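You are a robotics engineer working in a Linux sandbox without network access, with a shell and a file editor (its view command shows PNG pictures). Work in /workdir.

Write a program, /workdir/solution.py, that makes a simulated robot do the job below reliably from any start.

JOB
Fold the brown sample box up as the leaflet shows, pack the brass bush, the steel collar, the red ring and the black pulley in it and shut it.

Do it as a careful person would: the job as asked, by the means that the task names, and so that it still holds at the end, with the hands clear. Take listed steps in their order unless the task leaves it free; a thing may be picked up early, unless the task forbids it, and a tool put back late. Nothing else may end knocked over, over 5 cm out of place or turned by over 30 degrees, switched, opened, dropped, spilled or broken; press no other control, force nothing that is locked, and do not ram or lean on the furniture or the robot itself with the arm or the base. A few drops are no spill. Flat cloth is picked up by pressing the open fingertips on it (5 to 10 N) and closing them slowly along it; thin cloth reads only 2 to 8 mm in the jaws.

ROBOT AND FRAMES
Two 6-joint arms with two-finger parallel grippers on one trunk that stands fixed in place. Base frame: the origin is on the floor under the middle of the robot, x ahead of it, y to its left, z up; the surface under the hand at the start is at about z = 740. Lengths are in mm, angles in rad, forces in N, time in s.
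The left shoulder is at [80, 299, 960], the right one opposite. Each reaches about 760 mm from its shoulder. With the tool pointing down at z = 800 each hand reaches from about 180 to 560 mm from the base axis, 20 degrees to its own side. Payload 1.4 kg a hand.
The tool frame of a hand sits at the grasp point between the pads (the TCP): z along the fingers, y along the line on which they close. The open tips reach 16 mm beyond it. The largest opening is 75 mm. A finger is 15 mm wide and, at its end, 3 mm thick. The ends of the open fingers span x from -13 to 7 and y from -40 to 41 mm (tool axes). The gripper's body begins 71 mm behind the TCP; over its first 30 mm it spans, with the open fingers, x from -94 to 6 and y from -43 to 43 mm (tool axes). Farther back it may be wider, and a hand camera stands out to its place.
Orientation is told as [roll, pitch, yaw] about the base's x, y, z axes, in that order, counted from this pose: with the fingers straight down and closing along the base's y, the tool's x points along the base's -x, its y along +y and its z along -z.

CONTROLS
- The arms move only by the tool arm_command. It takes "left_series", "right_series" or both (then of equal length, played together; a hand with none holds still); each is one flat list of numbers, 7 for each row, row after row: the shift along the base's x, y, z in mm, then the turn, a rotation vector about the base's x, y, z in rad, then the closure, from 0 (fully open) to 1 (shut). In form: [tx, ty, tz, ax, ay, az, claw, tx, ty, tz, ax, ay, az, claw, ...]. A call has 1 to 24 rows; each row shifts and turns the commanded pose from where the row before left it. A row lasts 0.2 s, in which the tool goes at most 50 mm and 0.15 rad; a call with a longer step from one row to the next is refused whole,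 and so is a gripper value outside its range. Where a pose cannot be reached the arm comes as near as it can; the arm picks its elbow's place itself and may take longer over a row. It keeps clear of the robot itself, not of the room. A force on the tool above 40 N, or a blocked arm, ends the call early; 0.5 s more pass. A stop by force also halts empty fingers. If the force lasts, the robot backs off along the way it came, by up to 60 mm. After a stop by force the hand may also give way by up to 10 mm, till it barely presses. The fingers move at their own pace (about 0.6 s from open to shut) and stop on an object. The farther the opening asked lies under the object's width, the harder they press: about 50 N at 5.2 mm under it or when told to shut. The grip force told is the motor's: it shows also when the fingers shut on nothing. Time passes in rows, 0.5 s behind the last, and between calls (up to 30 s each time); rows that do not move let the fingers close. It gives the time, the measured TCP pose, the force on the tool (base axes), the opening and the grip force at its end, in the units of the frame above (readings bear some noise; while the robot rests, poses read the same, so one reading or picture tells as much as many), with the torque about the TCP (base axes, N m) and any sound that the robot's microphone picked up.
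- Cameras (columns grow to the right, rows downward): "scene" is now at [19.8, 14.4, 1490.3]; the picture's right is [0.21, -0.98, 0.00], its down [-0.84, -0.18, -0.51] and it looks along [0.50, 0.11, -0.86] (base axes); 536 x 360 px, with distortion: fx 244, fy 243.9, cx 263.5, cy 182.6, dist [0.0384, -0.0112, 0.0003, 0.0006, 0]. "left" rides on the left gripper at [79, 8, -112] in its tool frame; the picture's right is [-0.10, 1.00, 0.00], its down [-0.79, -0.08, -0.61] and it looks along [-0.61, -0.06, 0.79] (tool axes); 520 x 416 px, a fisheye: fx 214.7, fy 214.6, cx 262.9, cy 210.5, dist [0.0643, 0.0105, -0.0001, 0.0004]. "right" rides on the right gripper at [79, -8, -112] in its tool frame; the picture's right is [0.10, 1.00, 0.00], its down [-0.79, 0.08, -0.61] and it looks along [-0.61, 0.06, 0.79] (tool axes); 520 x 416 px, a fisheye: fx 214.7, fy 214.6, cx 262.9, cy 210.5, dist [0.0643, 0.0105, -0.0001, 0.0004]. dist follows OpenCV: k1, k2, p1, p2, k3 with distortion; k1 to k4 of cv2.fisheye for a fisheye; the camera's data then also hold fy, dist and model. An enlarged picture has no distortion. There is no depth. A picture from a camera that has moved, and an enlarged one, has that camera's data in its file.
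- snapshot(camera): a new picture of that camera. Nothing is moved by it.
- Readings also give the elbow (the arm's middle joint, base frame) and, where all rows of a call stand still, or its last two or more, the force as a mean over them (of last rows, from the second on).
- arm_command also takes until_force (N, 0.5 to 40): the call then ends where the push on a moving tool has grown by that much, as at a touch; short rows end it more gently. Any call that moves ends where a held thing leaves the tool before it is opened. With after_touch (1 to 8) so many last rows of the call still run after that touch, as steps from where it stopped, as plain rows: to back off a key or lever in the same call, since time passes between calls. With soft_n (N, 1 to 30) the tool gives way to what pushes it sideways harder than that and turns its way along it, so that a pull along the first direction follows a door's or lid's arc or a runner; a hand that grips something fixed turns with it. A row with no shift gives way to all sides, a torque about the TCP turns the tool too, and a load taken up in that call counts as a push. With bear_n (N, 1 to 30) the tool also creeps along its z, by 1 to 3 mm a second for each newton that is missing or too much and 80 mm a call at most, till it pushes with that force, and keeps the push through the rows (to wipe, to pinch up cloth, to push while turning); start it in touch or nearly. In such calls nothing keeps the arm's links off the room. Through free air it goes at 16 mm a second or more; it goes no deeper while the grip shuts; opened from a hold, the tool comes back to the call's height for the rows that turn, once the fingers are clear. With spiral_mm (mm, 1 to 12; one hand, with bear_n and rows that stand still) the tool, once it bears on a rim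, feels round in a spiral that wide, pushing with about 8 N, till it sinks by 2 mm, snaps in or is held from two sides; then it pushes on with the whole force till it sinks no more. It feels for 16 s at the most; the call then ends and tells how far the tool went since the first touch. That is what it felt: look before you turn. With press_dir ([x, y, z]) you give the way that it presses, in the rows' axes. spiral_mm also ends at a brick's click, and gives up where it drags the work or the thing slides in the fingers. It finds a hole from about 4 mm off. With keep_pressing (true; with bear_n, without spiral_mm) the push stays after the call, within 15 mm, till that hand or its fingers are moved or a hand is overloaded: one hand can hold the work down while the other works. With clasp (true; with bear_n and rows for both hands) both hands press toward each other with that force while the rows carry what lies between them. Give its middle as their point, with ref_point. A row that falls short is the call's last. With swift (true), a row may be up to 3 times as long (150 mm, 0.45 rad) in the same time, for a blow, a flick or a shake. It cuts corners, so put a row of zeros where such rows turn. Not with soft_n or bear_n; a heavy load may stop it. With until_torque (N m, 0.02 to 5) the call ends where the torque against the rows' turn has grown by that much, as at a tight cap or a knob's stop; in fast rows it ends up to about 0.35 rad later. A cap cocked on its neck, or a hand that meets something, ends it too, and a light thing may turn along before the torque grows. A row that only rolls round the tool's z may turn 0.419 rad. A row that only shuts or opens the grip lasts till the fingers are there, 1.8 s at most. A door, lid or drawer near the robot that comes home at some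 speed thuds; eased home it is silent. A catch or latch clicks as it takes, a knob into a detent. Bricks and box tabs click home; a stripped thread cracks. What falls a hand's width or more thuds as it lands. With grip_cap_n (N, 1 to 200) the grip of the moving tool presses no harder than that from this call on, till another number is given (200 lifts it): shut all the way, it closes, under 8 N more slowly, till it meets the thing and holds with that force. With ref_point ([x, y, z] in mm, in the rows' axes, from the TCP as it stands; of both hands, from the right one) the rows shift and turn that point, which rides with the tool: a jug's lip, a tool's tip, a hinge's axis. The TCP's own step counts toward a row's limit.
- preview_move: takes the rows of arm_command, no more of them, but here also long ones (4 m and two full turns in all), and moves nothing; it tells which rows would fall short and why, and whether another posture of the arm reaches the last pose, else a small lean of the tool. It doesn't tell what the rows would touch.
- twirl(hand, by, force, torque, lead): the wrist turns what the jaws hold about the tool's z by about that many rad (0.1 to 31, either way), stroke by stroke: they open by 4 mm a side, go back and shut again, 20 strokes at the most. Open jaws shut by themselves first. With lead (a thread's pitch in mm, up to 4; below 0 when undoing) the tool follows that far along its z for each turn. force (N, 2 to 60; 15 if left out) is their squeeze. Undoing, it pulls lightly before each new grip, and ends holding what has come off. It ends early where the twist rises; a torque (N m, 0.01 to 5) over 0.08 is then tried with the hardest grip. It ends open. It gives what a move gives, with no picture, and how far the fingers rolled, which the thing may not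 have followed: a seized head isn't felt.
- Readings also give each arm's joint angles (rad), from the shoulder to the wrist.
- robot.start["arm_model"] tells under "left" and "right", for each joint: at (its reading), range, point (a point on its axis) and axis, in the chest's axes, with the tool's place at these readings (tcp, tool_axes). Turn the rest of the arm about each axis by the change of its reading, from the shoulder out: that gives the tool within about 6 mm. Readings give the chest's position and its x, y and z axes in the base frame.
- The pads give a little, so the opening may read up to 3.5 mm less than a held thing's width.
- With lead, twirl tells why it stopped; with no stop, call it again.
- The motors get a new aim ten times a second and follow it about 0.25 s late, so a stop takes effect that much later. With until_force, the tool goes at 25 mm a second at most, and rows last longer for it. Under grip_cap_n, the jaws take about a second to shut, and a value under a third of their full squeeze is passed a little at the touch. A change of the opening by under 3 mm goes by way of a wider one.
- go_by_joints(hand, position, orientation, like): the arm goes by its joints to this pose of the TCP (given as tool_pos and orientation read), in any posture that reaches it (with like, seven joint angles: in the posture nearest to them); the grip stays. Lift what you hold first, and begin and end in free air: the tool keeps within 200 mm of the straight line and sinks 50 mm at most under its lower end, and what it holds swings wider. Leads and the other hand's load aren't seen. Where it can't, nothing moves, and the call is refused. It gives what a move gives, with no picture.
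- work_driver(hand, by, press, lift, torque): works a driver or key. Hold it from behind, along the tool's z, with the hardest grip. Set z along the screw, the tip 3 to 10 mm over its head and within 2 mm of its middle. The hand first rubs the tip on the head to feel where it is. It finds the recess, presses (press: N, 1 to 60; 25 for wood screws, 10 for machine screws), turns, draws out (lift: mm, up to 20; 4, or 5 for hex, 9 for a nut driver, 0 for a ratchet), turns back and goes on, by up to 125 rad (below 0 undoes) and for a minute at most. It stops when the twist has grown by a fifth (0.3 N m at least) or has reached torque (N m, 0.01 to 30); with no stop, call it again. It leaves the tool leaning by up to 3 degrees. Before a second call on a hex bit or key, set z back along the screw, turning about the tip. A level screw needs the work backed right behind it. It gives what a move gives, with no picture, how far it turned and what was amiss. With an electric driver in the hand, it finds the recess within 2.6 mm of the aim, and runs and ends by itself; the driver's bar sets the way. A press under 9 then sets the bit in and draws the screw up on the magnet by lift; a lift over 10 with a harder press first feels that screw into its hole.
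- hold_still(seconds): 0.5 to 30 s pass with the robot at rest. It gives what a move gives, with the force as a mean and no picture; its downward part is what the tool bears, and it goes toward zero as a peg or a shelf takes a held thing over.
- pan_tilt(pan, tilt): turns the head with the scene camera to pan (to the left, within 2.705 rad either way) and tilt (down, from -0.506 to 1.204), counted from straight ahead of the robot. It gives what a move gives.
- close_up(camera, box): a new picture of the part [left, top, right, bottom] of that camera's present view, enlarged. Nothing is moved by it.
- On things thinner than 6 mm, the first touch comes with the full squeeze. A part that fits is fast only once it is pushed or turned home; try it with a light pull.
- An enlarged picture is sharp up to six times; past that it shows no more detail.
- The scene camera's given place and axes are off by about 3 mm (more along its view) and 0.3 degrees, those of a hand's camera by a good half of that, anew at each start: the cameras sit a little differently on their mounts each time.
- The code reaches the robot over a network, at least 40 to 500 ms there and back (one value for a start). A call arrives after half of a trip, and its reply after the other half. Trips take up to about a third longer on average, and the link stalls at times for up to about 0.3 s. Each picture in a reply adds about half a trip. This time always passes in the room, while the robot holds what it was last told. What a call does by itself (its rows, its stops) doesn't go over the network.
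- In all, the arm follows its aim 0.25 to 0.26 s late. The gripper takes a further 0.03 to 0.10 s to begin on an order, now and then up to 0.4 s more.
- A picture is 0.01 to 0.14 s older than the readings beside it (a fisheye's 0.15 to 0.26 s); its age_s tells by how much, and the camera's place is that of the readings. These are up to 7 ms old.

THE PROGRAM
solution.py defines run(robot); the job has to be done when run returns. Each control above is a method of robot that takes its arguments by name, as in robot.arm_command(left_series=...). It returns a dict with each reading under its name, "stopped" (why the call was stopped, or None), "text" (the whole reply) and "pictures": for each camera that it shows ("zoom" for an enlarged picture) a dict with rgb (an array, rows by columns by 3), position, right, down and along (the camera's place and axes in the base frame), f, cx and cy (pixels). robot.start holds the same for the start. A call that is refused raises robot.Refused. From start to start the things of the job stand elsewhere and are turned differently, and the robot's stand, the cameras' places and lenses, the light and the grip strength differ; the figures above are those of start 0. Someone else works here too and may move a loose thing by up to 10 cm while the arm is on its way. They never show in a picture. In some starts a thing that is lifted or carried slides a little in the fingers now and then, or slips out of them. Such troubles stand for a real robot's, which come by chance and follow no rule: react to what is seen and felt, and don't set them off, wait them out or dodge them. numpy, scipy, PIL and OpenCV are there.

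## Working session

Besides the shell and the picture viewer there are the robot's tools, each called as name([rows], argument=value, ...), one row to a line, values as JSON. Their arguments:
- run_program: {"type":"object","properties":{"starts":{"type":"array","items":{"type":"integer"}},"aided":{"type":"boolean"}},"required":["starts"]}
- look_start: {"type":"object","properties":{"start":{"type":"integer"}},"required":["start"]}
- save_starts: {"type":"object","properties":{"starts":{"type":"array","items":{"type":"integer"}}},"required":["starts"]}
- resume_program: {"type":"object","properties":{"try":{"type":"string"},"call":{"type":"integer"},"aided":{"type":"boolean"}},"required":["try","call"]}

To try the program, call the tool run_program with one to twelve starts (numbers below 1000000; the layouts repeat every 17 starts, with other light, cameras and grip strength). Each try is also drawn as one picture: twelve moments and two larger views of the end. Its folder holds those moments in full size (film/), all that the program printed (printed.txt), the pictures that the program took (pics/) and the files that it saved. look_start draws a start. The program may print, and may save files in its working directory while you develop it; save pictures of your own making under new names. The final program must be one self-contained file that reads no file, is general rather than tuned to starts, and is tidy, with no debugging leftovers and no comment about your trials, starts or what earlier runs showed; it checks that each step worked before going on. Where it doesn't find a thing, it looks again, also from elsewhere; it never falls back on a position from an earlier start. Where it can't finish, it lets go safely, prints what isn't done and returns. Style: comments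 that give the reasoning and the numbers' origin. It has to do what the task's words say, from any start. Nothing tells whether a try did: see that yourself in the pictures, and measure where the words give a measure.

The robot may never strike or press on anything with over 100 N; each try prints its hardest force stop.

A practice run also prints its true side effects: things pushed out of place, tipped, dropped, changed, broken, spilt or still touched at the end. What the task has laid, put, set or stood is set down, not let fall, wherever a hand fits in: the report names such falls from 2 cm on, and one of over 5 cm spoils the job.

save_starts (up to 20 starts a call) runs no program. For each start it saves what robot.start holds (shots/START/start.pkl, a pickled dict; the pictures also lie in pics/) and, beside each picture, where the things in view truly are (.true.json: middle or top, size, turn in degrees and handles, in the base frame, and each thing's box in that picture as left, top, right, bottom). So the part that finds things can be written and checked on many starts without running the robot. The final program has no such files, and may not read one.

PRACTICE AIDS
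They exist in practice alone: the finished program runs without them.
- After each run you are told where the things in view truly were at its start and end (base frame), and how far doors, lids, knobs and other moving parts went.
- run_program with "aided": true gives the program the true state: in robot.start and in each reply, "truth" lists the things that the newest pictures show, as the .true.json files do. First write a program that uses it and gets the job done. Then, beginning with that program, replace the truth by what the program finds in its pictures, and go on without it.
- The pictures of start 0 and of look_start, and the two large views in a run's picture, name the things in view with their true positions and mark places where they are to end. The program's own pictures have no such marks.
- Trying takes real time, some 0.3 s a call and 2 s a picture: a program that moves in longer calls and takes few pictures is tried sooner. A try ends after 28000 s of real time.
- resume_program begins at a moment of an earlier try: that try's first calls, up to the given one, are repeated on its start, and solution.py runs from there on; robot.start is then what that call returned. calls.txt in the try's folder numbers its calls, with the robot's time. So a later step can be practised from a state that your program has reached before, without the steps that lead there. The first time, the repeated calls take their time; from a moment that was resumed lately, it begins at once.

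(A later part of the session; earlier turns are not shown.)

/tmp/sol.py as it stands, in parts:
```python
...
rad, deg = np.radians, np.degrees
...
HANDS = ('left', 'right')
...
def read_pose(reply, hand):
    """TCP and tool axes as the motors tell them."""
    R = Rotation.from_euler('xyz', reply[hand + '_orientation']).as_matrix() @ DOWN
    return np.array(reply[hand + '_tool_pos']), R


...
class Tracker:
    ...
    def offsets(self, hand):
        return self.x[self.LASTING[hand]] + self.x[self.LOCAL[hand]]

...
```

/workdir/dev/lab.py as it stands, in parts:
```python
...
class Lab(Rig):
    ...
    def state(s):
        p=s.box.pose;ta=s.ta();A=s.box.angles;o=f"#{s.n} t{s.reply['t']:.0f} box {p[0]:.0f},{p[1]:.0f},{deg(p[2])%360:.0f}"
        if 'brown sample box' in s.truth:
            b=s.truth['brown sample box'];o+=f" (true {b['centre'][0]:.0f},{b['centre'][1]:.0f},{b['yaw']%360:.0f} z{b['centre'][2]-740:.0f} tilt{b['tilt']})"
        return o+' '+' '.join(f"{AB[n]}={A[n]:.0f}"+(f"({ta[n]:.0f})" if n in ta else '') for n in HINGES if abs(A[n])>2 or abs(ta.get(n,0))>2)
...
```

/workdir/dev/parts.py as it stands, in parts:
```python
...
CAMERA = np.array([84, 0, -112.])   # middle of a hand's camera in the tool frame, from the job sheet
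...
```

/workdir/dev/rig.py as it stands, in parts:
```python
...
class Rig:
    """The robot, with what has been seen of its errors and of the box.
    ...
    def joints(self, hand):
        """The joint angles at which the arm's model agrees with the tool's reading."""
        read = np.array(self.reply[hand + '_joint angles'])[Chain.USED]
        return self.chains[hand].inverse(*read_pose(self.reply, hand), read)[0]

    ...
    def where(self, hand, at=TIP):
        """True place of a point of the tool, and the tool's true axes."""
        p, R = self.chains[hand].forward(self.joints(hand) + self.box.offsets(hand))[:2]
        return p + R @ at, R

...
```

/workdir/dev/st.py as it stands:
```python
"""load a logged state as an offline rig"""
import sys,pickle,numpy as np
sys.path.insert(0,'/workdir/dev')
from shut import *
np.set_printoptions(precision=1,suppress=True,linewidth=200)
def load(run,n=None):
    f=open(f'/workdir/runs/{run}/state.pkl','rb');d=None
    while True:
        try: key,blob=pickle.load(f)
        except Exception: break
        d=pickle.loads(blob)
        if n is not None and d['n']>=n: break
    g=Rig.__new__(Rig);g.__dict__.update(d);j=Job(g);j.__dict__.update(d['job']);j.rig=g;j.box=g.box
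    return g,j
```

run_program(starts=[230], aided=true)

```text
start 230: the program ran to its end; ended at 188 s after 106 calls; force stops 0; side effects: none; picture: runs/096_start230/film.png
truly, at the start (base frame, mm): brown sample box middle [445.0, 135.0, 741.0], turned 178.0 degrees; brass bush middle [498.0, 405.0, 750.0], turned -80.0 degrees; brown sample box inside top [445.0, 133.0, 743.0], turned 178.0 degrees; steel collar middle [605.0, -277.0, 748.0], turned -62.0 degrees; red ring middle [363.0, -305.0, 749.0], turned 108.0 degrees; black pulley middle [575.0, 349.0, 749.0], turned -104.0 degrees; brown sample box right lid wing middle [334.0, -62.0, 741.0], turned to 0.0 degrees (shut 90.0, open 0.0); brown sample box right back ear middle [327.0, 38.0, 741.0], turned to 0.0 degrees (shut 90.0, open 0.0); brown sample box right side middle [329.0, 138.0, 741.0], turned to 0.0 degrees (shut 90.0, open 0.0); brown sample box lid middle [440.0, -61.0, 741.0], turned to 0.0 degrees (shut 90.0, open 0.0); brown sample box right front ear middle [332.0, 240.0, 741.0], turned to -0.0 degrees (shut 90.0, open 0.0); brown sample box lid flap middle [437.0, -152.0, 741.0], turned to 0.0 degrees (shut 90.0, open 0.0); brown sample box back wall middle [442.0, 34.0, 741.0], turned to -0.0 degrees (shut 90.0, open 0.0); brown sample box front wall middle [448.0, 235.0, 741.0], turned to -0.0 degrees (shut 90.0, open 0.0); brown sample box wall top middle [448.0, 263.0, 741.0], turned to -0.0 degrees (shut 90.0, open 0.0); brown sample box inner wall middle [449.0, 290.0, 741.0], turned to 0.0 degrees (shut 90.0, open 0.0)
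truly, at the end (base frame, mm): brown sample box middle [445.0, 135.0, 741.0], turned 178.0 degrees; brass bush middle [498.0, 405.0, 750.0], turned -80.0 degrees; brown sample box inside top [445.0, 133.0, 743.0], turned 178.0 degrees; steel collar middle [605.0, -277.0, 748.0], turned -62.0 degrees; red ring middle [376.0, -339.0, 749.0], turned 101.0 degrees; black pulley middle [575.0, 349.0, 749.0], turned -104.0 degrees; brown sample box right front ear middle [332.0, 240.0, 741.0], turned to -0.0 degrees (shut 90.0, open 0.0); brown sample box inner wall middle [449.0, 290.0, 741.0], turned to 0.0 degrees (shut 90.0, open 0.0); brown sample box wall top middle [448.0, 263.0, 741.0], turned to -0.0 degrees (shut 90.0, open 0.0); brown sample box front wall middle [448.0, 235.0, 741.0], turned to -0.0 degrees (shut 90.0, open 0.0); brown sample box right side middle [329.0, 138.0, 741.0], turned to 0.0 degrees (shut 90.0, open 0.0); brown sample box lid flap middle [437.0, -152.0, 741.0], turned to 0.0 degrees (shut 90.0, open 0.0); brown sample box right lid wing middle [334.0, -62.0, 741.0], turned to 0.0 degrees (shut 90.0, open 0.0); brown sample box left front ear middle [563.0, 234.0, 741.0], turned to -0.0 degrees (shut 90.0, open 0.0); brown sample box lid middle [440.0, -61.0, 741.0], turned to 0.0 degrees (shut 90.0, open 0.0); brown sample box right back ear middle [327.0, 38.0, 741.0], turned to 0.0 degrees (shut 90.0, open 0.0)
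truly, parts that move: brown sample box right lid wing turns from 90 (shut) to 0 (open) degrees: 0 at the start, 0 to 0 on the way, 0 at the end; brown sample box right back ear turns from 90 (shut) to 0 (open) degrees: 0 at the start, 0 to 0 on the way, 0 at the end; brown sample box right side turns from 90 (shut) to 0 (open) degrees: 0 at the start, 0 to 0 on the way, 0 at the end; brown sample box lid turns from 90 (shut) to 0 (open) degrees: 0 at the start, 0 to 0 on the way, 0 at the end; brown sample box right front ear turns from 90 (shut) to 0 (open) degrees: -0 at the start, -0 to -0 on the way, -0 at the end; brown sample box lid flap turns from 90 (shut) to 0 (open) degrees: 0 at the start, 0 to 0 on the way, 0 at the end; brown sample box back wall turns from 90 (shut) to 0 (open) degrees: -0 at the start, -0 to -0 on the way, -0 at the end; brown sample box front wall turns from 90 (shut) to 0 (open) degrees: -0 at the start, -0 to -0 on the way, -0 at the end
```

```bash
cd /workdir; cp dev/solution_095.py solution.py; grep -vE "look|!! [0-9]+ (brass|steel|red|black)" runs/096_start230/log.txt | cut -c1-250 | sed -n 14,60p
```

```text
    30 ground 13.3 black pulley w71.7 g0 F [-5.5 -1.4  8.3] M [ 1.8 -2.4  0.4] 
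  ?? 30 a finger has come down on the black pulley run:84 run:13 clear_bench:272 pick:207
    33 part black pulley scene [579.3 346.3   0. ] err [ 4.3 -2.7] true z (9.0, 0)
    34 part black pulley left [570.1 347.1   0. ] err [-4.9 -1.9] true z (9.0, 0)
    36 part black pulley left [586.3 351.4   0. ] err [11.3  2.4] true z (9.0, 0)
    39 ground 14.0 black pulley w71.7 g0 F [-2.7 -0.4  9.9] M [ 2.3 -2.9  0.3] 
  ?? 39 a finger has come down on the black pulley run:84 run:13 clear_bench:272 pick:207
    42 part black pulley scene [578.7 345.7   0. ] err [ 3.7 -3.3] true z (9.0, 0)
    43 part black pulley left [571.8 347.1   0. ] err [-3.2 -1.9] true z (9.0, 0)
    45 part black pulley left [584.9 353.   -0. ] err [9.9 4. ] true z (9.0, 0)
    48 ground 14.5 black pulley w71.7 g0 F [-0.9  0.4  9.6] M [ 0.5  0.1 -1.4] 
  ?? 48 a finger has come down on the black pulley run:84 run:13 clear_bench:272 pick:207
    51 part black pulley scene [579.2 345.7   0. ] err [ 4.2 -3.3] true z (9.0, 0)
    52 part black pulley left [569.3 346.9   0. ] err [-5.7 -2.1] true z (9.0, 0)
    54 part black pulley left [585.3 352.6   0. ] err [10.3  3.6] true z (9.0, 0)
    57 ground 14.6 black pulley w72.0 g0 F [1.4 0.2 9.3] M [-0.2  1.7 -1.1] 
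  ?? 57 a finger has come down on the black pulley run:84 run:13 clear_bench:272 pick:207
    60 part black pulley scene [579.  345.4   0. ] err [ 4.  -3.6] true z (9.0, 0)
    61 part black pulley left [570.8 347.2   0. ] err [-4.2 -1.8] true z (9.0, 0)
    63 part black pulley left [585.4 351.9   0. ] err [10.4  2.9] true z (9.0, 0)
    66 ground 14.5 black pulley w71.7 g0 F [-2.7 -0.5  7.8] M [ 1.8 -2.3  0.2] 
  ?? 66 a finger has come down on the black pulley run:84 run:13 clear_bench:272 pick:207
    69 part black pulley scene [579.9 345.4   0. ] err [ 4.9 -3.6] true z (9.0, 0)
    70 part black pulley left [572.8 347.2  -0. ] err [-2.2 -1.8] true z (9.0, 0)
    72 part black pulley left [597.3 355.3  -0. ] err [22.3  6.3] true z (9.0, 0)
    75 ground 13.3 black pulley w72.0 g0 F [-4.5 -1.4  9.9] M [ 0.5 -0.3  1.2] 
  ?? 75 a finger has come down on the black pulley run:84 run:13 clear_bench:272 pick:207
    78 part black pulley scene [579.1 345.3   0. ] err [ 4.1 -3.7] true z (9.0, 0)
    79 part black pulley left [570.4 346.9   0. ] err [-4.6 -2.1] true z (9.0, 0)
    81 part black pulley left [585.2 352.5   0. ] err [10.2  3.5] true z (9.0, 0)
    84 ground 14.8 black pulley w71.7 g0 F [-7.  -1.5 10.4] M [ 2.4 -2.7 -0.1] 
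  ?? 84 a finger has come down on the black pulley run:84 run:13 clear_bench:272 pick:207
    87 part black pulley scene [579.2 345.3   0. ] err [ 4.2 -3.7] true z (9.0, 0)
    88 part black pulley left [574.5 347.1   0. ] err [-0.5 -1.9] true z (9.0, 0)
    90 part black pulley left [590.  354.9   0. ] err [15.   5.9] true z (9.0, 0)
    93 ground 13.5 black pulley w72.0 g0 F [-4.  -1.8 10.1] M [-0.1  0.5 -0.6] 
  ?? 93 a finger has come down on the black pulley run:84 run:13 clear_bench:272 pick:207
    96 part black pulley scene [579.3 345.    0. ] err [ 4.3 -4. ] true z (9.0, 0)
    97 part black pulley left [570.8 347.2   0. ] err [-4.2 -1.8] true z (9.0, 0)
    99 part black pulley left [585.4 353.7   0. ] err [10.4  4.7] true z (9.0, 0)
    102 ground 15.1 black pulley w71.7 g0 F [-6.8 -0.4  9.5] M [ 1.9 -3.3  0. ] 
  ?? 102 a finger has come down on the black pulley run:84 run:13 clear_bench:272 pick:207
    105 part black pulley scene [579.3 345.3   0. ] err [ 4.3 -3.7] true z (9.0, 0)
    106 part black pulley left [571.  347.4   0. ] err [-4.  -1.6] true z (9.0, 0)
  ?? 106 the parts cannot be cleared out of the way <module>:74 run:84 run:13 clear_bench:276
Traceback (most recent call last):
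  File "/workdir/dev/lab.py", line 84, in run
```

```bash
cd /workdir/runs; grep -hE "^ +[0-9]+ ground" 09[014]_*/log.txt 089_*/log.txt | awk '{print int($3+100.5)-100}' | sort -n | uniq -c | awk '{printf "%s:%s ",$2,$1}'; echo; grep -E "^ +[0-9]+ ground (1[0-9]|2[0-9]|9|-1[0-9])" 09[014]_*/log.txt 089_*/log.txt | cut -c1-130; echo; grep -hE "\?\?" 09[014]_*/log.txt | sed -E 's/^ +\?\? [0-9]+ //' | sed -E 's/(brass bush|steel collar|red ring|black pulley)/PART/; s/[+-] / /' | sort | uniq -c | sort -rn; grep -n "def feel" -A16 ../dev/core.py; grep -n "def offsets" -B2 -A8 ../dev/core.py;  grep -n "def view" -A22 ../dev/core.py
```

```text
-7:1 -6:2 -5:2 -4:7 -3:17 -2:87 -1:99 0:71 1:51 2:29 3:17 4:2 5:2 6:4 7:3 9:2 10:2 12:1 
090_start128/log.txt:    27 ground 10.0 black pulley w72.1 g0 F [-4.6 -1.6  7.3] M [ 0.4 -0.5  0.4] 
094_start213/log.txt:    31 ground 12.1 black pulley w72.0 g0 F [-0.5  0.4  7.5] M [-1.5  2.4 -0.5] 
089_start128/log.txt:    29 ground 10.1 black pulley w72.1 g0 F [-2.9  0.2  6.3] M [-1.2  1.8 -0.3] 

335:    def feel(self, hand, slopes, error):
336-        """Take in a touch, good to 1.5 mm, that finds a hand `error` mm off along a direction with these slopes
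337-        in its joints."""
338-        row = np.zeros(len(self.x))
339-        row[self.LASTING[hand]] = row[self.LOCAL[hand]] = slopes
340-        gain = self.P @ row / (row @ self.P @ row + 1.5 ** 2)
341-        self.x, self.P = self.x + gain * error, self.P - np.outer(gain, row @ self.P)
342-
343-    def view(self, picture, camera, q=None):
344-        """Wrap a new picture; q: the joint readings of the hand that carries the camera."""
345-        view = View(picture, self.casts.get(camera))
346-        self.casts[camera] = view.cast
347-        view.camera, view.q, view.given = camera, q, (view.eye, view.R)
348-        if camera in HANDS:
349-            self.forget(np.r_[self.LOCAL[camera]], 0, self.LOCAL_SPREAD)
350-        self.correct(view)
351-        return view
313-        return place_panels(self.pose, {**self.angles, **changed})
314-
315:    def offsets(self, hand):
316-        return self.x[self.LASTING[hand]] + self.x[self.LOCAL[hand]]
317-
318-    def forget(self, index, value, spread):
319-        """Replace what is known of some states, after the hands have changed them."""
320-        self.x[index] = value
321-        self.P[index, :] = self.P[:, index] = 0
322-        self.P[index, index] = np.square(spread)
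323-
343:    def view(self, picture, camera, q=None):
344-        """Wrap a new picture; q: the joint readings of the hand that carries the camera."""
345-        view = View(picture, self.casts.get(camera))
346-        self.casts[camera] = view.cast
347-        view.camera, view.q, view.given = camera, q, (view.eye, view.R)
348-        if camera in HANDS:
349-            self.forget(np.r_[self.LOCAL[camera]], 0, self.LOCAL_SPREAD)
350-        self.correct(view)
351-        return view
352-
353-    def correct(self, view):
354-        """Move a picture's camera from where the readings put it to where it is now thought to have been."""
355-        eye, R = view.given
356-        if view.camera in HANDS:
357-            chain = self.chains[view.camera]
358-            p0, R0 = chain.forward(view.q)[:2]
359-            p1, R1, view.points, view.axes = chain.forward(view.q + self.offsets(view.camera))
360-            view.eye, view.R = p1 + R1 @ R0.T @ (eye - p0), R1 @ R0.T @ R
361-        else:
362-            view.eye, view.R = eye + self.x[self.HEAD][:3], from_vector(self.x[self.HEAD][3:]) @ R
363-
364-    def jacobian(self, view, frames, owner, pts, px, normal):
365-        """How far each outline point moves along its image normal for a unit change of each state."""
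```

```bash
cd /workdir/dev; grep -B3 -A3 "ground 12.1" ../runs/094_start213/log.txt | cut -c1-160; cat > /tmp/q.py <<'E'
from st import *
import glob,re
for run,n in (('096_start230',27),('096_start230',28),('096_start230',29),('096_start230',30),('094_start213',31),('090_start128',27)):
    g,j=load(run,n);h='left';p,R=g.where(h)
    print(run,n,'tip',p,'z axis',R[:,2]*10,'y',R[:,1]*10,'cam',g.where(h,CAMERA)[0],'q',g.joints(h)*10,'off',g.box.offsets(h)*100,'lag',g.lag[h]*100, 'read',read_pose(g.reply,h)[0])
rows=[]
for d in sorted(glob.glob('/workdir/runs/09[014]_*')):
    S={};f=open(d+'/state.pkl','rb')
    while True:
        try: key,blob=pickle.load(f)
        except Exception: break
        s=pickle.loads(blob);S[s['n']]=s
    for l in open(d+'/log.txt'):
        t=l.split()
        if len(t)>2 and t[1]=='ground':
            g=Rig.__new__(Rig);g.__dict__.update(S[int(t[0])]);h=min(HANDS,key=lambda h:g.where(h)[0][2]);p,R=g.where(h)
            lean=deg(np.arccos(-R[2,2]))
            if lean>22 and int(t[0])<100: rows.append((round(lean),float(t[2]),d[-3:],t[0],h,p[:2]))
for r in sorted(rows,key=lambda r:r[1])[-14:]: print(*r)
E
PYTHONPATH=.:$PYTHONPATH python3 /tmp/q.py
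```

```text
    26 part red ring right [ 371.  -346.6   -0. ] err [-4.  -0.6] true z (9.0, 0)
  !! 28 black pulley left 1.00
    28 part black pulley left [581.8 351.3   0. ] err [6.8 2.3] true z (9.0, 0)
    31 ground 12.1 black pulley w72.0 g0 F [-0.5  0.4  7.5] M [-1.5  2.4 -0.5] 
  !! 31 black pulley left 1.00
    31 part black pulley left [572.9 355.    0. ] err [-2.1  6. ] true z (9.0, 0)
    36 gripped black pulley w46.6 g58 F [-0.1 -0.4  2.8] M [ 0.4 -0.5 -0.2] 
096_start230 27 tip [572.5 345.3 791.2] z axis [ 2.  -2.7 -9.4] y [8.1 5.8 0.1] cam [500.8 444.8 882.9] q [ -1.3  10.4   9.9   9.8  12.4 -10.3] off [ 0.5 -3.5  1.3 -2.8  2.8 -1.8] lag [-0.2  0.7  0.1 -0.2 -0.2 -0.6] read [560.6 346.1 792.8]
096_start230 28 tip [585.  350.5 770.7] z axis [ 2.  -2.8 -9.4] y [ 8.2  5.8 -0. ] cam [514.4 450.8 862.3] q [ -1.4  11.5   8.6  10.1  12.3 -10.4] off [ 0.5 -3.5  1.3 -2.8  2.8 -1.8] lag [-0.4  0.5 -0.3  0.2 -0.2 -0.5] read [572.4 351.2 772. ]
096_start230 29 tip [586.4 352.2 755.3] z axis [ 2.  -2.8 -9.4] y [8.2 5.8 0. ] cam [515.2 452.5 846.6] q [ -1.4  11.7   8.8   9.6  12.3 -10.5] off [ 0.5 -3.5  1.3 -2.8  2.8 -1.8] lag [-0.4  0.5 -0.3  0.2 -0.2 -0.5] read [573.3 352.9 756.5]
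096_start230 30 tip [585.9 353.2 753.8] z axis [ 2.  -2.8 -9.4] y [8.2 5.8 0. ] cam [514.3 453.6 844.6] q [ -1.4  11.7   9.    9.5  12.3 -10.5] off [ 0.5 -3.5  1.3 -2.8  2.8 -1.8] lag [-0.4  0.5 -0.3  0.2 -0.2 -0.5] read [572.8 353.9 755. ]
094_start213 31 tip [576.3 349.2 740.3] z axis [ 1.7 -2.8 -9.5] y [ 8.1  5.9 -0.2] cam [507.1 448.6 834. ] q [ -1.4  11.6   9.1   9.4  12.4 -10.4] off [ 1.4 -1.4  2.9 -3.2  3.1 -0.7] lag [ 0.   1.2 -0.8  0.   0.2  0.2] read [571.3 355.3 755.7]
090_start128 27 tip [583.5 349.  740.1] z axis [ 1.8 -2.8 -9.4] y [ 8.2  5.8 -0.2] cam [514.6 449.  833.3] q [ -1.4  11.9   8.6   9.8  12.4 -10.5] off [ 1.1 -0.8  1.5 -3.5  3.1 -0.6] lag [-0.1  0.9 -0.9 -0.1 -0.1 -0.3] read [575.  352.9 755.3]
29 0.3 141 47 left [588.5 268.6]
28 0.3 215 33 right [ 522.5 -350.3]
39 0.5 149 52 left [571.7 393.9]
39 0.6 142 63 right [ 663.4 -348.2]
39 0.6 219 47 right [ 643.3 -295.8]
28 0.9 124 47 left [586.8 272.6]
39 1.7 146 46 left [600.3 383.1]
28 2.0 130 28 right [ 524.8 -348.5]
28 2.0 130 29 right [ 526.7 -348.5]
38 2.7 120 46 right [ 645.2 -278.5]
38 3.3 134 63 left [691.3 444.5]
39 3.3 140 46 left [538.  475.1]
38 3.4 219 65 left [687.2 446.6]
38 4.4 151 67 left [688.1 441.4]
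```

```bash
cd /workdir; cmp solution.py dev/solution_095.py && echo same; wc -l dev/*.py; cat dev/parts.py
```

```text
same
    94 dev/boxm.py
    11 dev/build.py
    45 dev/cal1.py
    21 dev/cal2.py
    28 dev/cam.py
   539 dev/core.py
    11 dev/dbg.py
     7 dev/driver.py
    63 dev/dry.py
     4 dev/ed.py
    53 dev/exp018.py
    36 dev/exp021.py
    78 dev/exp023.py
    29 dev/geo.py
    35 dev/kin.py
    87 dev/lab.py
    15 dev/lint.py
    11 dev/m.py
   102 dev/mot.py
    77 dev/old_front.py
    65 dev/old_lid.py
    91 dev/old_shut.py
   351 dev/parts.py
    30 dev/pv.py
   212 dev/rig.py
   322 dev/shut.py
  2114 dev/solution_093.py
  2118 dev/solution_095.py
    14 dev/st.py
   709 dev/steps.py
    17 dev/t1.py
    11 dev/t10.py
    19 dev/t11.py
     9 dev/t12.py
    17 dev/t13.py
    11 dev/t14.py
     9 dev/t15.py
     9 dev/t16.py
     9 dev/t17.py
    10 dev/t18.py
    11 dev/t19.py
    14 dev/t2.py
    20 dev/t20.py
     6 dev/t21.py
    10 dev/t22.py
     9 dev/t23.py
     9 dev/t24.py
     6 dev/t25.py
     8 dev/t26.py
    10 dev/t27.py
    13 dev/t28.py
    19 dev/t29.py
    15 dev/t3.py
    11 dev/t30.py
     5 dev/t31.py
     6 dev/t4.py
    19 dev/t40.py
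    26 dev/t41.py
    16 dev/t42.py
     9 dev/t43.py
    13 dev/t44.py
    12 dev/t45.py
    15 dev/t46.py
    25 dev/t47.py
    26 dev/t48.py
    13 dev/t5.py
     7 dev/t6.py
    14 dev/t7.py
    20 dev/t8.py
    10 dev/t9.py
  7890 total
from steps import *

# ---------------------------------------------------------------- packing

UPRIGHT = 10   # degrees that the hand leans toward its camera when it sets a part into the box
LOW = 38       # mm over the bench at which a carried part clears the others, and would not fall far
SURE = 0.78    # a part in plain view has a likeness of 0.9 or more; the room's own shapes come up to 0.75
CAMERA = np.array([84, 0, -112.])   # middle of a hand's camera in the tool frame, from the job sheet


class Packer(Folder):
    """Finds the parts, clears them out of the blank's way, and packs them into the open box."""

    def __init__(self, rig):
        super().__init__(rig)
        # Where each part was last seen, and places at which a closer look has not found what was thought there.
        self.places, self.phantoms = {}, []

    def packed(self, name):
        return name in self.places and self.places[name][2] > TABLE + 1

    def others(self, name):
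        return [place for other, place in self.places.items() if other != name]

    @staticmethod
    def hand_for(place):
        return 'left' if place[1] > 0 else 'right'

    # ------------------------------------------------------------ finding them

    def sighting(self, view, name, centre, reach, ruled_out=()):
        """Where a picture shows a part, on the bench or, where `centre` lies on it, on the box's floor;
        and by how much it is surer of that than it has to be."""
        rig, taken = self.rig, [*self.others(name), *ruled_out]
        for hand in HANDS:
            # A hand camera is a black lump of the pulley's size: what lies behind it does not count.
            ray = rig.where(hand, CAMERA + [4, 0, -8])[0] - view.eye
            if hand != view.camera and ray[2] < 0:
                taken += [(view.eye + ray * (z - view.eye[2]) / ray[2]) * [1, 1, 0] + TABLE * Z
                          for z in (TABLE - 10, TABLE + 30)]
        place, likely = find_part(view, name, centre, reach, taken)
        rig.say('%s %s %.2f' % (name, view.camera, likely))
        return place, likely - SURE

    def spot_part(self, view, name, centre, reach):
        """Tells whether a picture shows a part near a place, and notes where."""
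        place, surplus = self.sighting(view, name, centre, reach)
        if surplus > 0:
            self.places[name] = place
        self.rig.note_part(name, place if surplus > 0 else None, view.camera)
        return surplus > 0

    def survey(self, names):
        """Find these parts anew, and those whose place is not known. For hidden ones, look from other places."""
        rig, best = self.rig, {name: 0 for name in PARTS if name in names or name not in self.places}
        hints = []
        for name in best:
            self.places.pop(name, None)
        for x, y, lean in ((340, 300, 40), (290, 320, 0), (340, 180, 40), (340, 400, 30)):
            self.draw_back(x, y, lean)
            for camera in ('scene', *HANDS):
                view = rig.picture(camera)
                self.box.follow(view)
                # The head searches the bench as far as the arms reach, a hand its own half of that.
                centre = (self.edge + 230) * X + (0 if camera == 'scene' else 290 * self.own(camera)) + TABLE * Z
                for name in [name for name in best if best[name] < 0.15]:
                    place, surplus = self.sighting(view, name, centre, (240, 620 if camera == 'scene' else 340),
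                                                   [place for other, place in self.phantoms if other == name])
                    # Two cameras that half recognise a part at one place are as good as one that is sure.
                    if surplus > -0.2:
                        if any(eye != camera and other == name and np.linalg.norm(there - place) < 25
                               for eye, other, there in hints):
                            surplus = max(surplus, 0.01)
                        hints.append((camera, name, place))
                    if surplus > best[name]:
                        self.places[name], best[name] = place, surplus
                        rig.note_part(name, place, camera)
                if all(surplus > 0.15 for surplus in best.values()):
                    break
            if lean == 0 and self.box.angles['front'] > 80:
                view = self.peer_in()
                for name in best:
                    if name not in self.places:
                        self.spot_part(view, name, self.on_box(0, 0, CARD), (70, 55))
            if len(self.places) == len(PARTS):
                return
        self.phantoms = []
        raise Trouble('not found: ' + ', '.join(name for name in PARTS if name not in self.places))

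    def peer_in(self):
        """A picture from straight over the open box."""
        rig, hand, side = self.rig, self.lead, self.own(self.lead)
        R = leaning(-90 * side[1], 15, 90 * side[1])
        rig.travel(hand, self.on_box(0, 0, 75) - 45 * side, R, opening=75, clear=130)
        view = rig.picture(hand)
        self.box.follow(view)
        return view

    # ------------------------------------------------------------ room and reach

    def crowding(self, name, place, R):
        """By how many mm the open gripper, as a row of balls, would run into the card, the other parts, the
        robot's trunk (x = 180), the wall beside the bench or the leaflet that leans at the back of it.
        Card that would hide the part from the hand's camera counts as 30 mm."""
        y, frames = PARTS[name][0] + 12, self.box.frames()
        balls = np.array([(0, y, 8, 8), (0, -y, 8, 8), (-12, y + 9, -25, 20), (-12, -y - 9, -25, 20),
                          (-20, 28, -68, 30), (-20, -28, -68, 30), (-70, 0, -75, 32), (*CAMERA, 26)])
        at, size = place + (balls[:, :3] - TIP) @ R.T, balls[:, 3]
        card = np.concatenate([PANELS[n].face @ A.T + t for n, (A, t) in frames.items()])
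        raised = np.array([place + 1000 * Z, *card[card[:, 2] > TABLE + 10]])
        gaps = [cKDTree(raised).query(at)[0] - 5, at[:, 0] - 180, at[:, 1] - self.ends[0] + 30,
                np.where(at[:, 2] > TABLE + 45, self.edge + 335 + 0.3 * (at[:, 2] - TABLE) - at[:, 0], 99)]
        gaps += [np.linalg.norm(at - other - 4 * Z, axis=1) - 25 for other in self.others(name)]
        hidden = card_depth(frames, at[-1] + 50 * Z, place + 10 * Z + y * ROUND[::5]).min() < 0
        return (size - np.array(gaps)).clip(0).max(1).sum() + 30 * hidden

    def approach(self, name, place, leans=(UPRIGHT, 20, 30, 40, 48, 52, -15, -30)):
        """The lean and the tool's axes for a part at a place: as upright, and as straight out from the arm's
        foot, as reach and room allow. Also tells what it lacks in room."""
        hand = self.hand_for(place)
        out = place - self.rig.chains[hand].point[0]
        heading, options = deg(np.arctan2(out[1], out[0])), []
        for lean in leans:
            for swing in (0, 30, -30, 60, -60, 90, -90):
                R = leaning(heading + swing, lean, heading + swing + 180)
                crowding = self.crowding(name, place, R)
                cost = crowding + abs(lean - UPRIGHT) / 2 + abs(swing) / 30 + 30 * (lean > 40)
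                options.append((cost, lean, R, crowding))
        for _, lean, R, crowding in sorted(options, key=lambda option: option[0]):
            # A closer look may put the part farther out; beyond a lean of 52 degrees the camera meets the bench.
            far = place + unit(out * [1, 1, 0]) * min(18, 3 * (52 - lean))
            if self.rig.reaches(hand, [(place, R), (far, R), (far + 60 * Z, R)]) and not (
                    place[0] < 370 and self.rig.meets_body(hand, place - 6 * X, R, TIP)):
                return lean, R, crowding
        return None, None, np.inf

    def in_the_way(self):
        """Points that the blank passes on its way to the station, and where the hands work at its two ends."""
        blank = np.concatenate([np.r_[p.rim, p.face[::4]] for p in PANELS.values()])
        poses = [self.box.pose + k * self.gap(self.station) for k in np.linspace(0, 1, 9)]
        ends = [self.on_box(u, v, 0, self.station) for u in (-45, 0, 45) for v in (-215, 350)]
        return np.concatenate([blank @ turn(Z, pose[2]).T + [*pose[:2], TABLE] for pose in poses] + [ends])

    def by_lid(self, name, pose):
        """Whether the half-raised lid of a box at that pose leaves the hand no room over a part: it ends 245 mm
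        from the floor's middle, and the gripper needs another 65."""
        u, v, _ = (self.places[name] - self.on_box(0, 0, 0, pose)) @ turn(Z, pose[2])
        return self.box.angles['back'] > 10 and abs(u) < 150 and 80 < v < 310

    def handy(self, name, place, busy):
        """Whether a part can wait at this place till it is packed: beyond the raised lid, in easy reach, and
        with a good finger's width between its rim and the `busy` points."""
        lean, _, crowding = self.approach(name, place) if abs(place[1]) > 315 else (None, None, 0)
        return lean == UPRIGHT and crowding < 6 and np.linalg.norm(busy - place, axis=1).min() > 58

    def waiting_place(self, name, hand, lean, busy):
        """The handy place on a hand's side of the bench that is nearest to the box, and the tool's axes for it."""
        side = self.own(hand)
        grid = [x * X + y * side + TABLE * Z for x in np.arange(self.edge + 60, 500, 20) for y in range(345, 540, 15)]
        for place in sorted(grid, key=lambda place: np.linalg.norm(place[:2] - [380, 350 * side[1]])):
            if (self.ends[0] + 60 < place[1] < self.ends[1] - 60 and np.linalg.norm(busy - place, axis=1).min() > 70
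                    and all(np.linalg.norm(other - place) > 85 for other in self.others(name))
                    and self.handy(name, place, busy)):
                _, R, crowding = self.approach(name, place, [lean])
                if crowding < 10:
                    return place, R
        raise Trouble(f'there is no room to set the {name} aside')

    def clearance(self, hand):
        """How high a hand carries its fingertips: over the parts, the walls, or the raised lid."""
        return 55 if self.box.angles['front'] < 80 else 85 if hand == self.lead else 175

    # ------------------------------------------------------------ handling them

    @staticmethod
    def lowest(lean):
        """The corner of the fingertips that meets the bench first when the hand leans."""
        return TIP + lean / 12 * X

    def pick(self, name):
        """Take a part from the bench, following it if it is moved meanwhile; returns the hand and its lean."""
        rig, (radius, _, ledge, width) = self.rig, PARTS[name]
        for _ in range(5):
            place = self.places[name]
            hand, (lean, R, _) = self.hand_for(place), self.approach(name, place)
            if self.packed(name) or lean is None or self.by_lid(name, self.box.pose):
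                raise Trouble(f'the {name} is out of reach')
            at = self.lowest(lean)
            rig.travel(hand, place + 50 * Z, R, at, min(75, 2 * radius + 24), self.clearance(hand))
            view = rig.picture(hand)
            if not self.spot_part(view, name, place, (130, 130)):
                self.phantoms.append((name, place))
                raise Trouble(f'the {name} is not where it was')
            # The flatter the camera looks, the more a wrong height of the hand puts the part off along its view.
            off = self.places[name] - place
            if np.linalg.norm(off) < 15 + 0.7 * max(0, lean - UPRIGHT):
                break
        else:
            raise Trouble(f'the {name} keeps moving')
        # So the open fingers first touch the bench astride the part, and the picture is read again with that height.
        place = place + (off if rig.reaches(hand, [(place + off, R)], 0.02) else off @ R[:, 1] * R[:, 1])
        rig.settle(hand, place + 32 * Z, R, at, tries=1)
        rig.move({hand: [rig.aim(hand, place + 11 * Z, R, at)]}, step=8)
        rig.move({hand: [rig.aim(hand, place, R, at, -3.5 * Z)]}, step=4)
        rig.report(hand, name, 'ground %.1f' % (rig.where(hand, at)[0][2] - TABLE))
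        if rig.where(hand, at)[0][2] > TABLE + 13:
            raise Trouble(f'a finger has come down on the {name}')
        rig.touched(hand, at)
        self.box.correct(view)
        self.spot_part(view, name, self.places[name], (45, 45))
        # Leaning fingers have to reach past its middle, or they would squeeze it out. They close in over the
        # flange, if it has one, and then take it as deep as they can.
        place = self.places[name] + 7 * R[:, 2] * [1, 1, 0]
        rig.settle(hand, place + 11 * Z, R, at, within=2.5)
        rig.grip(hand, width + 6)
        rig.move({hand: [rig.aim(hand, place + ledge * Z, R, at, -1.5 * Z)]}, step=4)
        rig.grip(hand, 0)
        rig.report(hand, name, 'gripped')
        # The pads give, so the opening reads up to 3.5 mm less than the part's width.
        if not width - 4 < rig.width(hand) < width + 2:
            raise Trouble(f'the {name} is not between the fingers')
        return hand, lean

    def put(self, hand, name, place, R, lean):
        """Lower the held part till it stands under a push of 4 N, let go of it and see where it is."""
        rig, at, tips = self.rig, self.lowest(lean), place + PARTS[name][2] * Z
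        if rig.width(hand) < 15:
            raise Trouble(f'the {name} has slipped out')
        rig.settle(hand, tips + 28 * Z, R, at, tries=1)
        rig.move({hand: [rig.aim(hand, tips + 11 * Z, R, at)]}, step=8)
        rig.move({hand: [rig.aim(hand, tips, R, at, -4 * Z)]}, step=4)
        rig.report(hand, name, 'set %.1f' % (rig.where(hand, at)[0] - tips)[2])
        rig.push(hand, [rig.aim(hand, tips, R, at, -1 * Z),
                        rig.aim(hand, tips + 2 * Z, R, at, opening=rig.width(hand) + 12)], step=8)
        rig.move({hand: [rig.aim(hand, tips + up * Z, R, at) for up in (25, 70)]}, step=15)
        self.places[name] = place
        rig.wait(0.5)
        if not self.spot_part(rig.picture(hand), name, place, (30, 30)):
            raise Trouble(f'the {name} is not where it was put')

    def set_aside(self, name, hand, lean, busy):
        """Carry the held part to a waiting place and stand it there."""
        place, R = self.waiting_place(name, hand, lean, busy)
        self.rig.travel(hand, place + 36 * Z, R, clear=LOW if self.box.angles['front'] < 80 else 85)
        self.put(hand, name, place, R, lean)

    def recover(self):
        """After a mishap with a part: set down whatever is held, open the hands and draw them up."""
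        rig = self.rig
        for hand in HANDS:
            point, R = rig.where(hand)
            if rig.opening[hand] < 5 and rig.width(hand) > 15:
                # The touch that ends this move is reported as a stop.
                with suppress(Trouble):
                    down = rig.aim(hand, point * [1, 1, 0] + TABLE * Z, R, force=-2 * Z)
                    rig.move({hand: [down]}, step=5, until_force=12)
                rig.grip(hand, min(75, rig.width(hand) + 12))
            point = rig.where(hand)[0]
            if point[2] < TABLE + 60 and rig.width(hand) > 15:
                rig.push(hand, [rig.aim(hand, point - 60 * R[:, 2], R)], step=15)

    def clear_bench(self):
        """Move the parts that lie in the blank's way, or too far out to be packed in one go, to handy places."""
        self.survey(PARTS)
        for _ in range(10):
            busy = self.in_the_way()
            awkward = [name for name, place in self.places.items() if not self.handy(name, place, busy)]
            if not awkward:
                return
            name = min(awkward, key=lambda name: self.places[name][0])
            try:
                self.set_aside(name, *self.pick(name), busy)
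            except Trouble:
                self.recover()
                self.survey([name])
        raise Trouble('the parts cannot be cleared out of the way')

    def berth(self, name, hand):
        """A free place on the box's floor: one of four in a square, in the hand's own row if it can be, that
        leave the fingers room between the parts and the walls. Else whatever room is left."""
        row = -31 if hand == self.lead else 31
        spots = [(u, v) for v in (row, -row) for u in (33, -33)]
        spots += [(u, v) for u in range(-44, 45, 11) for v in (-40, 0, 40)]
        return next((u, v) for room in (58, 50, 0) for u, v in spots
                    if all(np.linalg.norm(other - self.on_box(u, v, CARD)) > room for other in self.others(name)))

    def stow(self, name, hand):
        """Carry the held part over the front wall or the lid, stand it in the box and take the hand away."""
        rig, (u, v) = self.rig, self.berth(name, hand)

        def tool():
            """Closing along the box's length, with the camera toward the hand's own side."""
            yaw = (deg(self.box.pose[2]) + 90) % 180 - 90 - 90 * self.own(hand)[1]
            return leaning(yaw, UPRIGHT, yaw + 180)

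        if hand == self.rear:
            rig.travel(hand, self.on_box(u, 170, 175), tool(), clear=175)
        elif (rig.where(hand)[0] - self.on_box(0, -200, 0)) @ self.own(hand) > 0:
            rig.travel(hand, self.on_box(u, -165, LOW), tool(), clear=LOW)
        rig.travel(hand, self.on_box(u, v, 85), tool(), clear=85)
        rig.look(hand)
        rig.settle(hand, self.on_box(u, v, 65), tool(), tries=1)
        self.put(hand, name, self.on_box(u, v, CARD), tool(), UPRIGHT)
        if hand == self.rear:
            rig.move({hand: [rig.aim(hand, self.on_box(0, 170, 175), rig.where(hand)[1])]})
        else:
            self.park(hand)

    def shift_box(self, aside):
        """Slide the open box, with the parts in it, to the middle or 150 mm aside, away from what its lid covers."""
        rig, hand, goal = self.rig, self.lead, self.middle + 150 * aside * self.own(self.lead)
        if np.hypot(*self.gap(goal)[:2]) < 45:
            return
        inside = {name: (place - self.on_box(0, 0, 0)) @ turn(Z, self.box.pose[2])
                  for name, place in self.places.items() if self.packed(name)}
        self.park(self.rear)
        self.hold_front(goal, 'scene')
        point, R = rig.where(hand)
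        rig.push(hand, [rig.aim(hand, point, R)], step=8)
        rig.grip(hand, 30)
        rig.move({hand: [rig.aim(hand, point + 55 * Z, R)]}, step=20)
        self.park(hand)
        rig.look('scene')
        self.places.update({name: self.on_box(*place) for name, place in inside.items()})

    def pack(self):
        """Pack the parts one by one, those on the lead hand's side first. A part that has to be taken with a
        leaning hand, or from beside the lid, is first set down where it can be taken upright."""
        for _ in range(16):
            if len(self.places) < len(PARTS):
                try:
                    self.survey([])
                except Trouble:
                    self.shift_box(aside=True)
                    self.survey([])
            loose = [name for name in PARTS if not self.packed(name)]
            if not loose:
                return self.shift_box(aside=False)
            name = min(loose, key=lambda name: (self.hand_for(self.places[name]) == self.rear, self.places[name][0]))
            hemmed_in = self.by_lid(name, self.middle)
            self.shift_box(aside=hemmed_in)
            try:
                hand, lean = self.pick(name)
                if lean == UPRIGHT and not hemmed_in:
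                    self.stow(name, hand)
                else:
                    self.set_aside(name, hand, lean, self.on_box(0, 0, 0)[None])
            except Trouble:
                self.recover()
                del self.places[name]
        raise Trouble('not packed: ' + ', '.join(loose))
```

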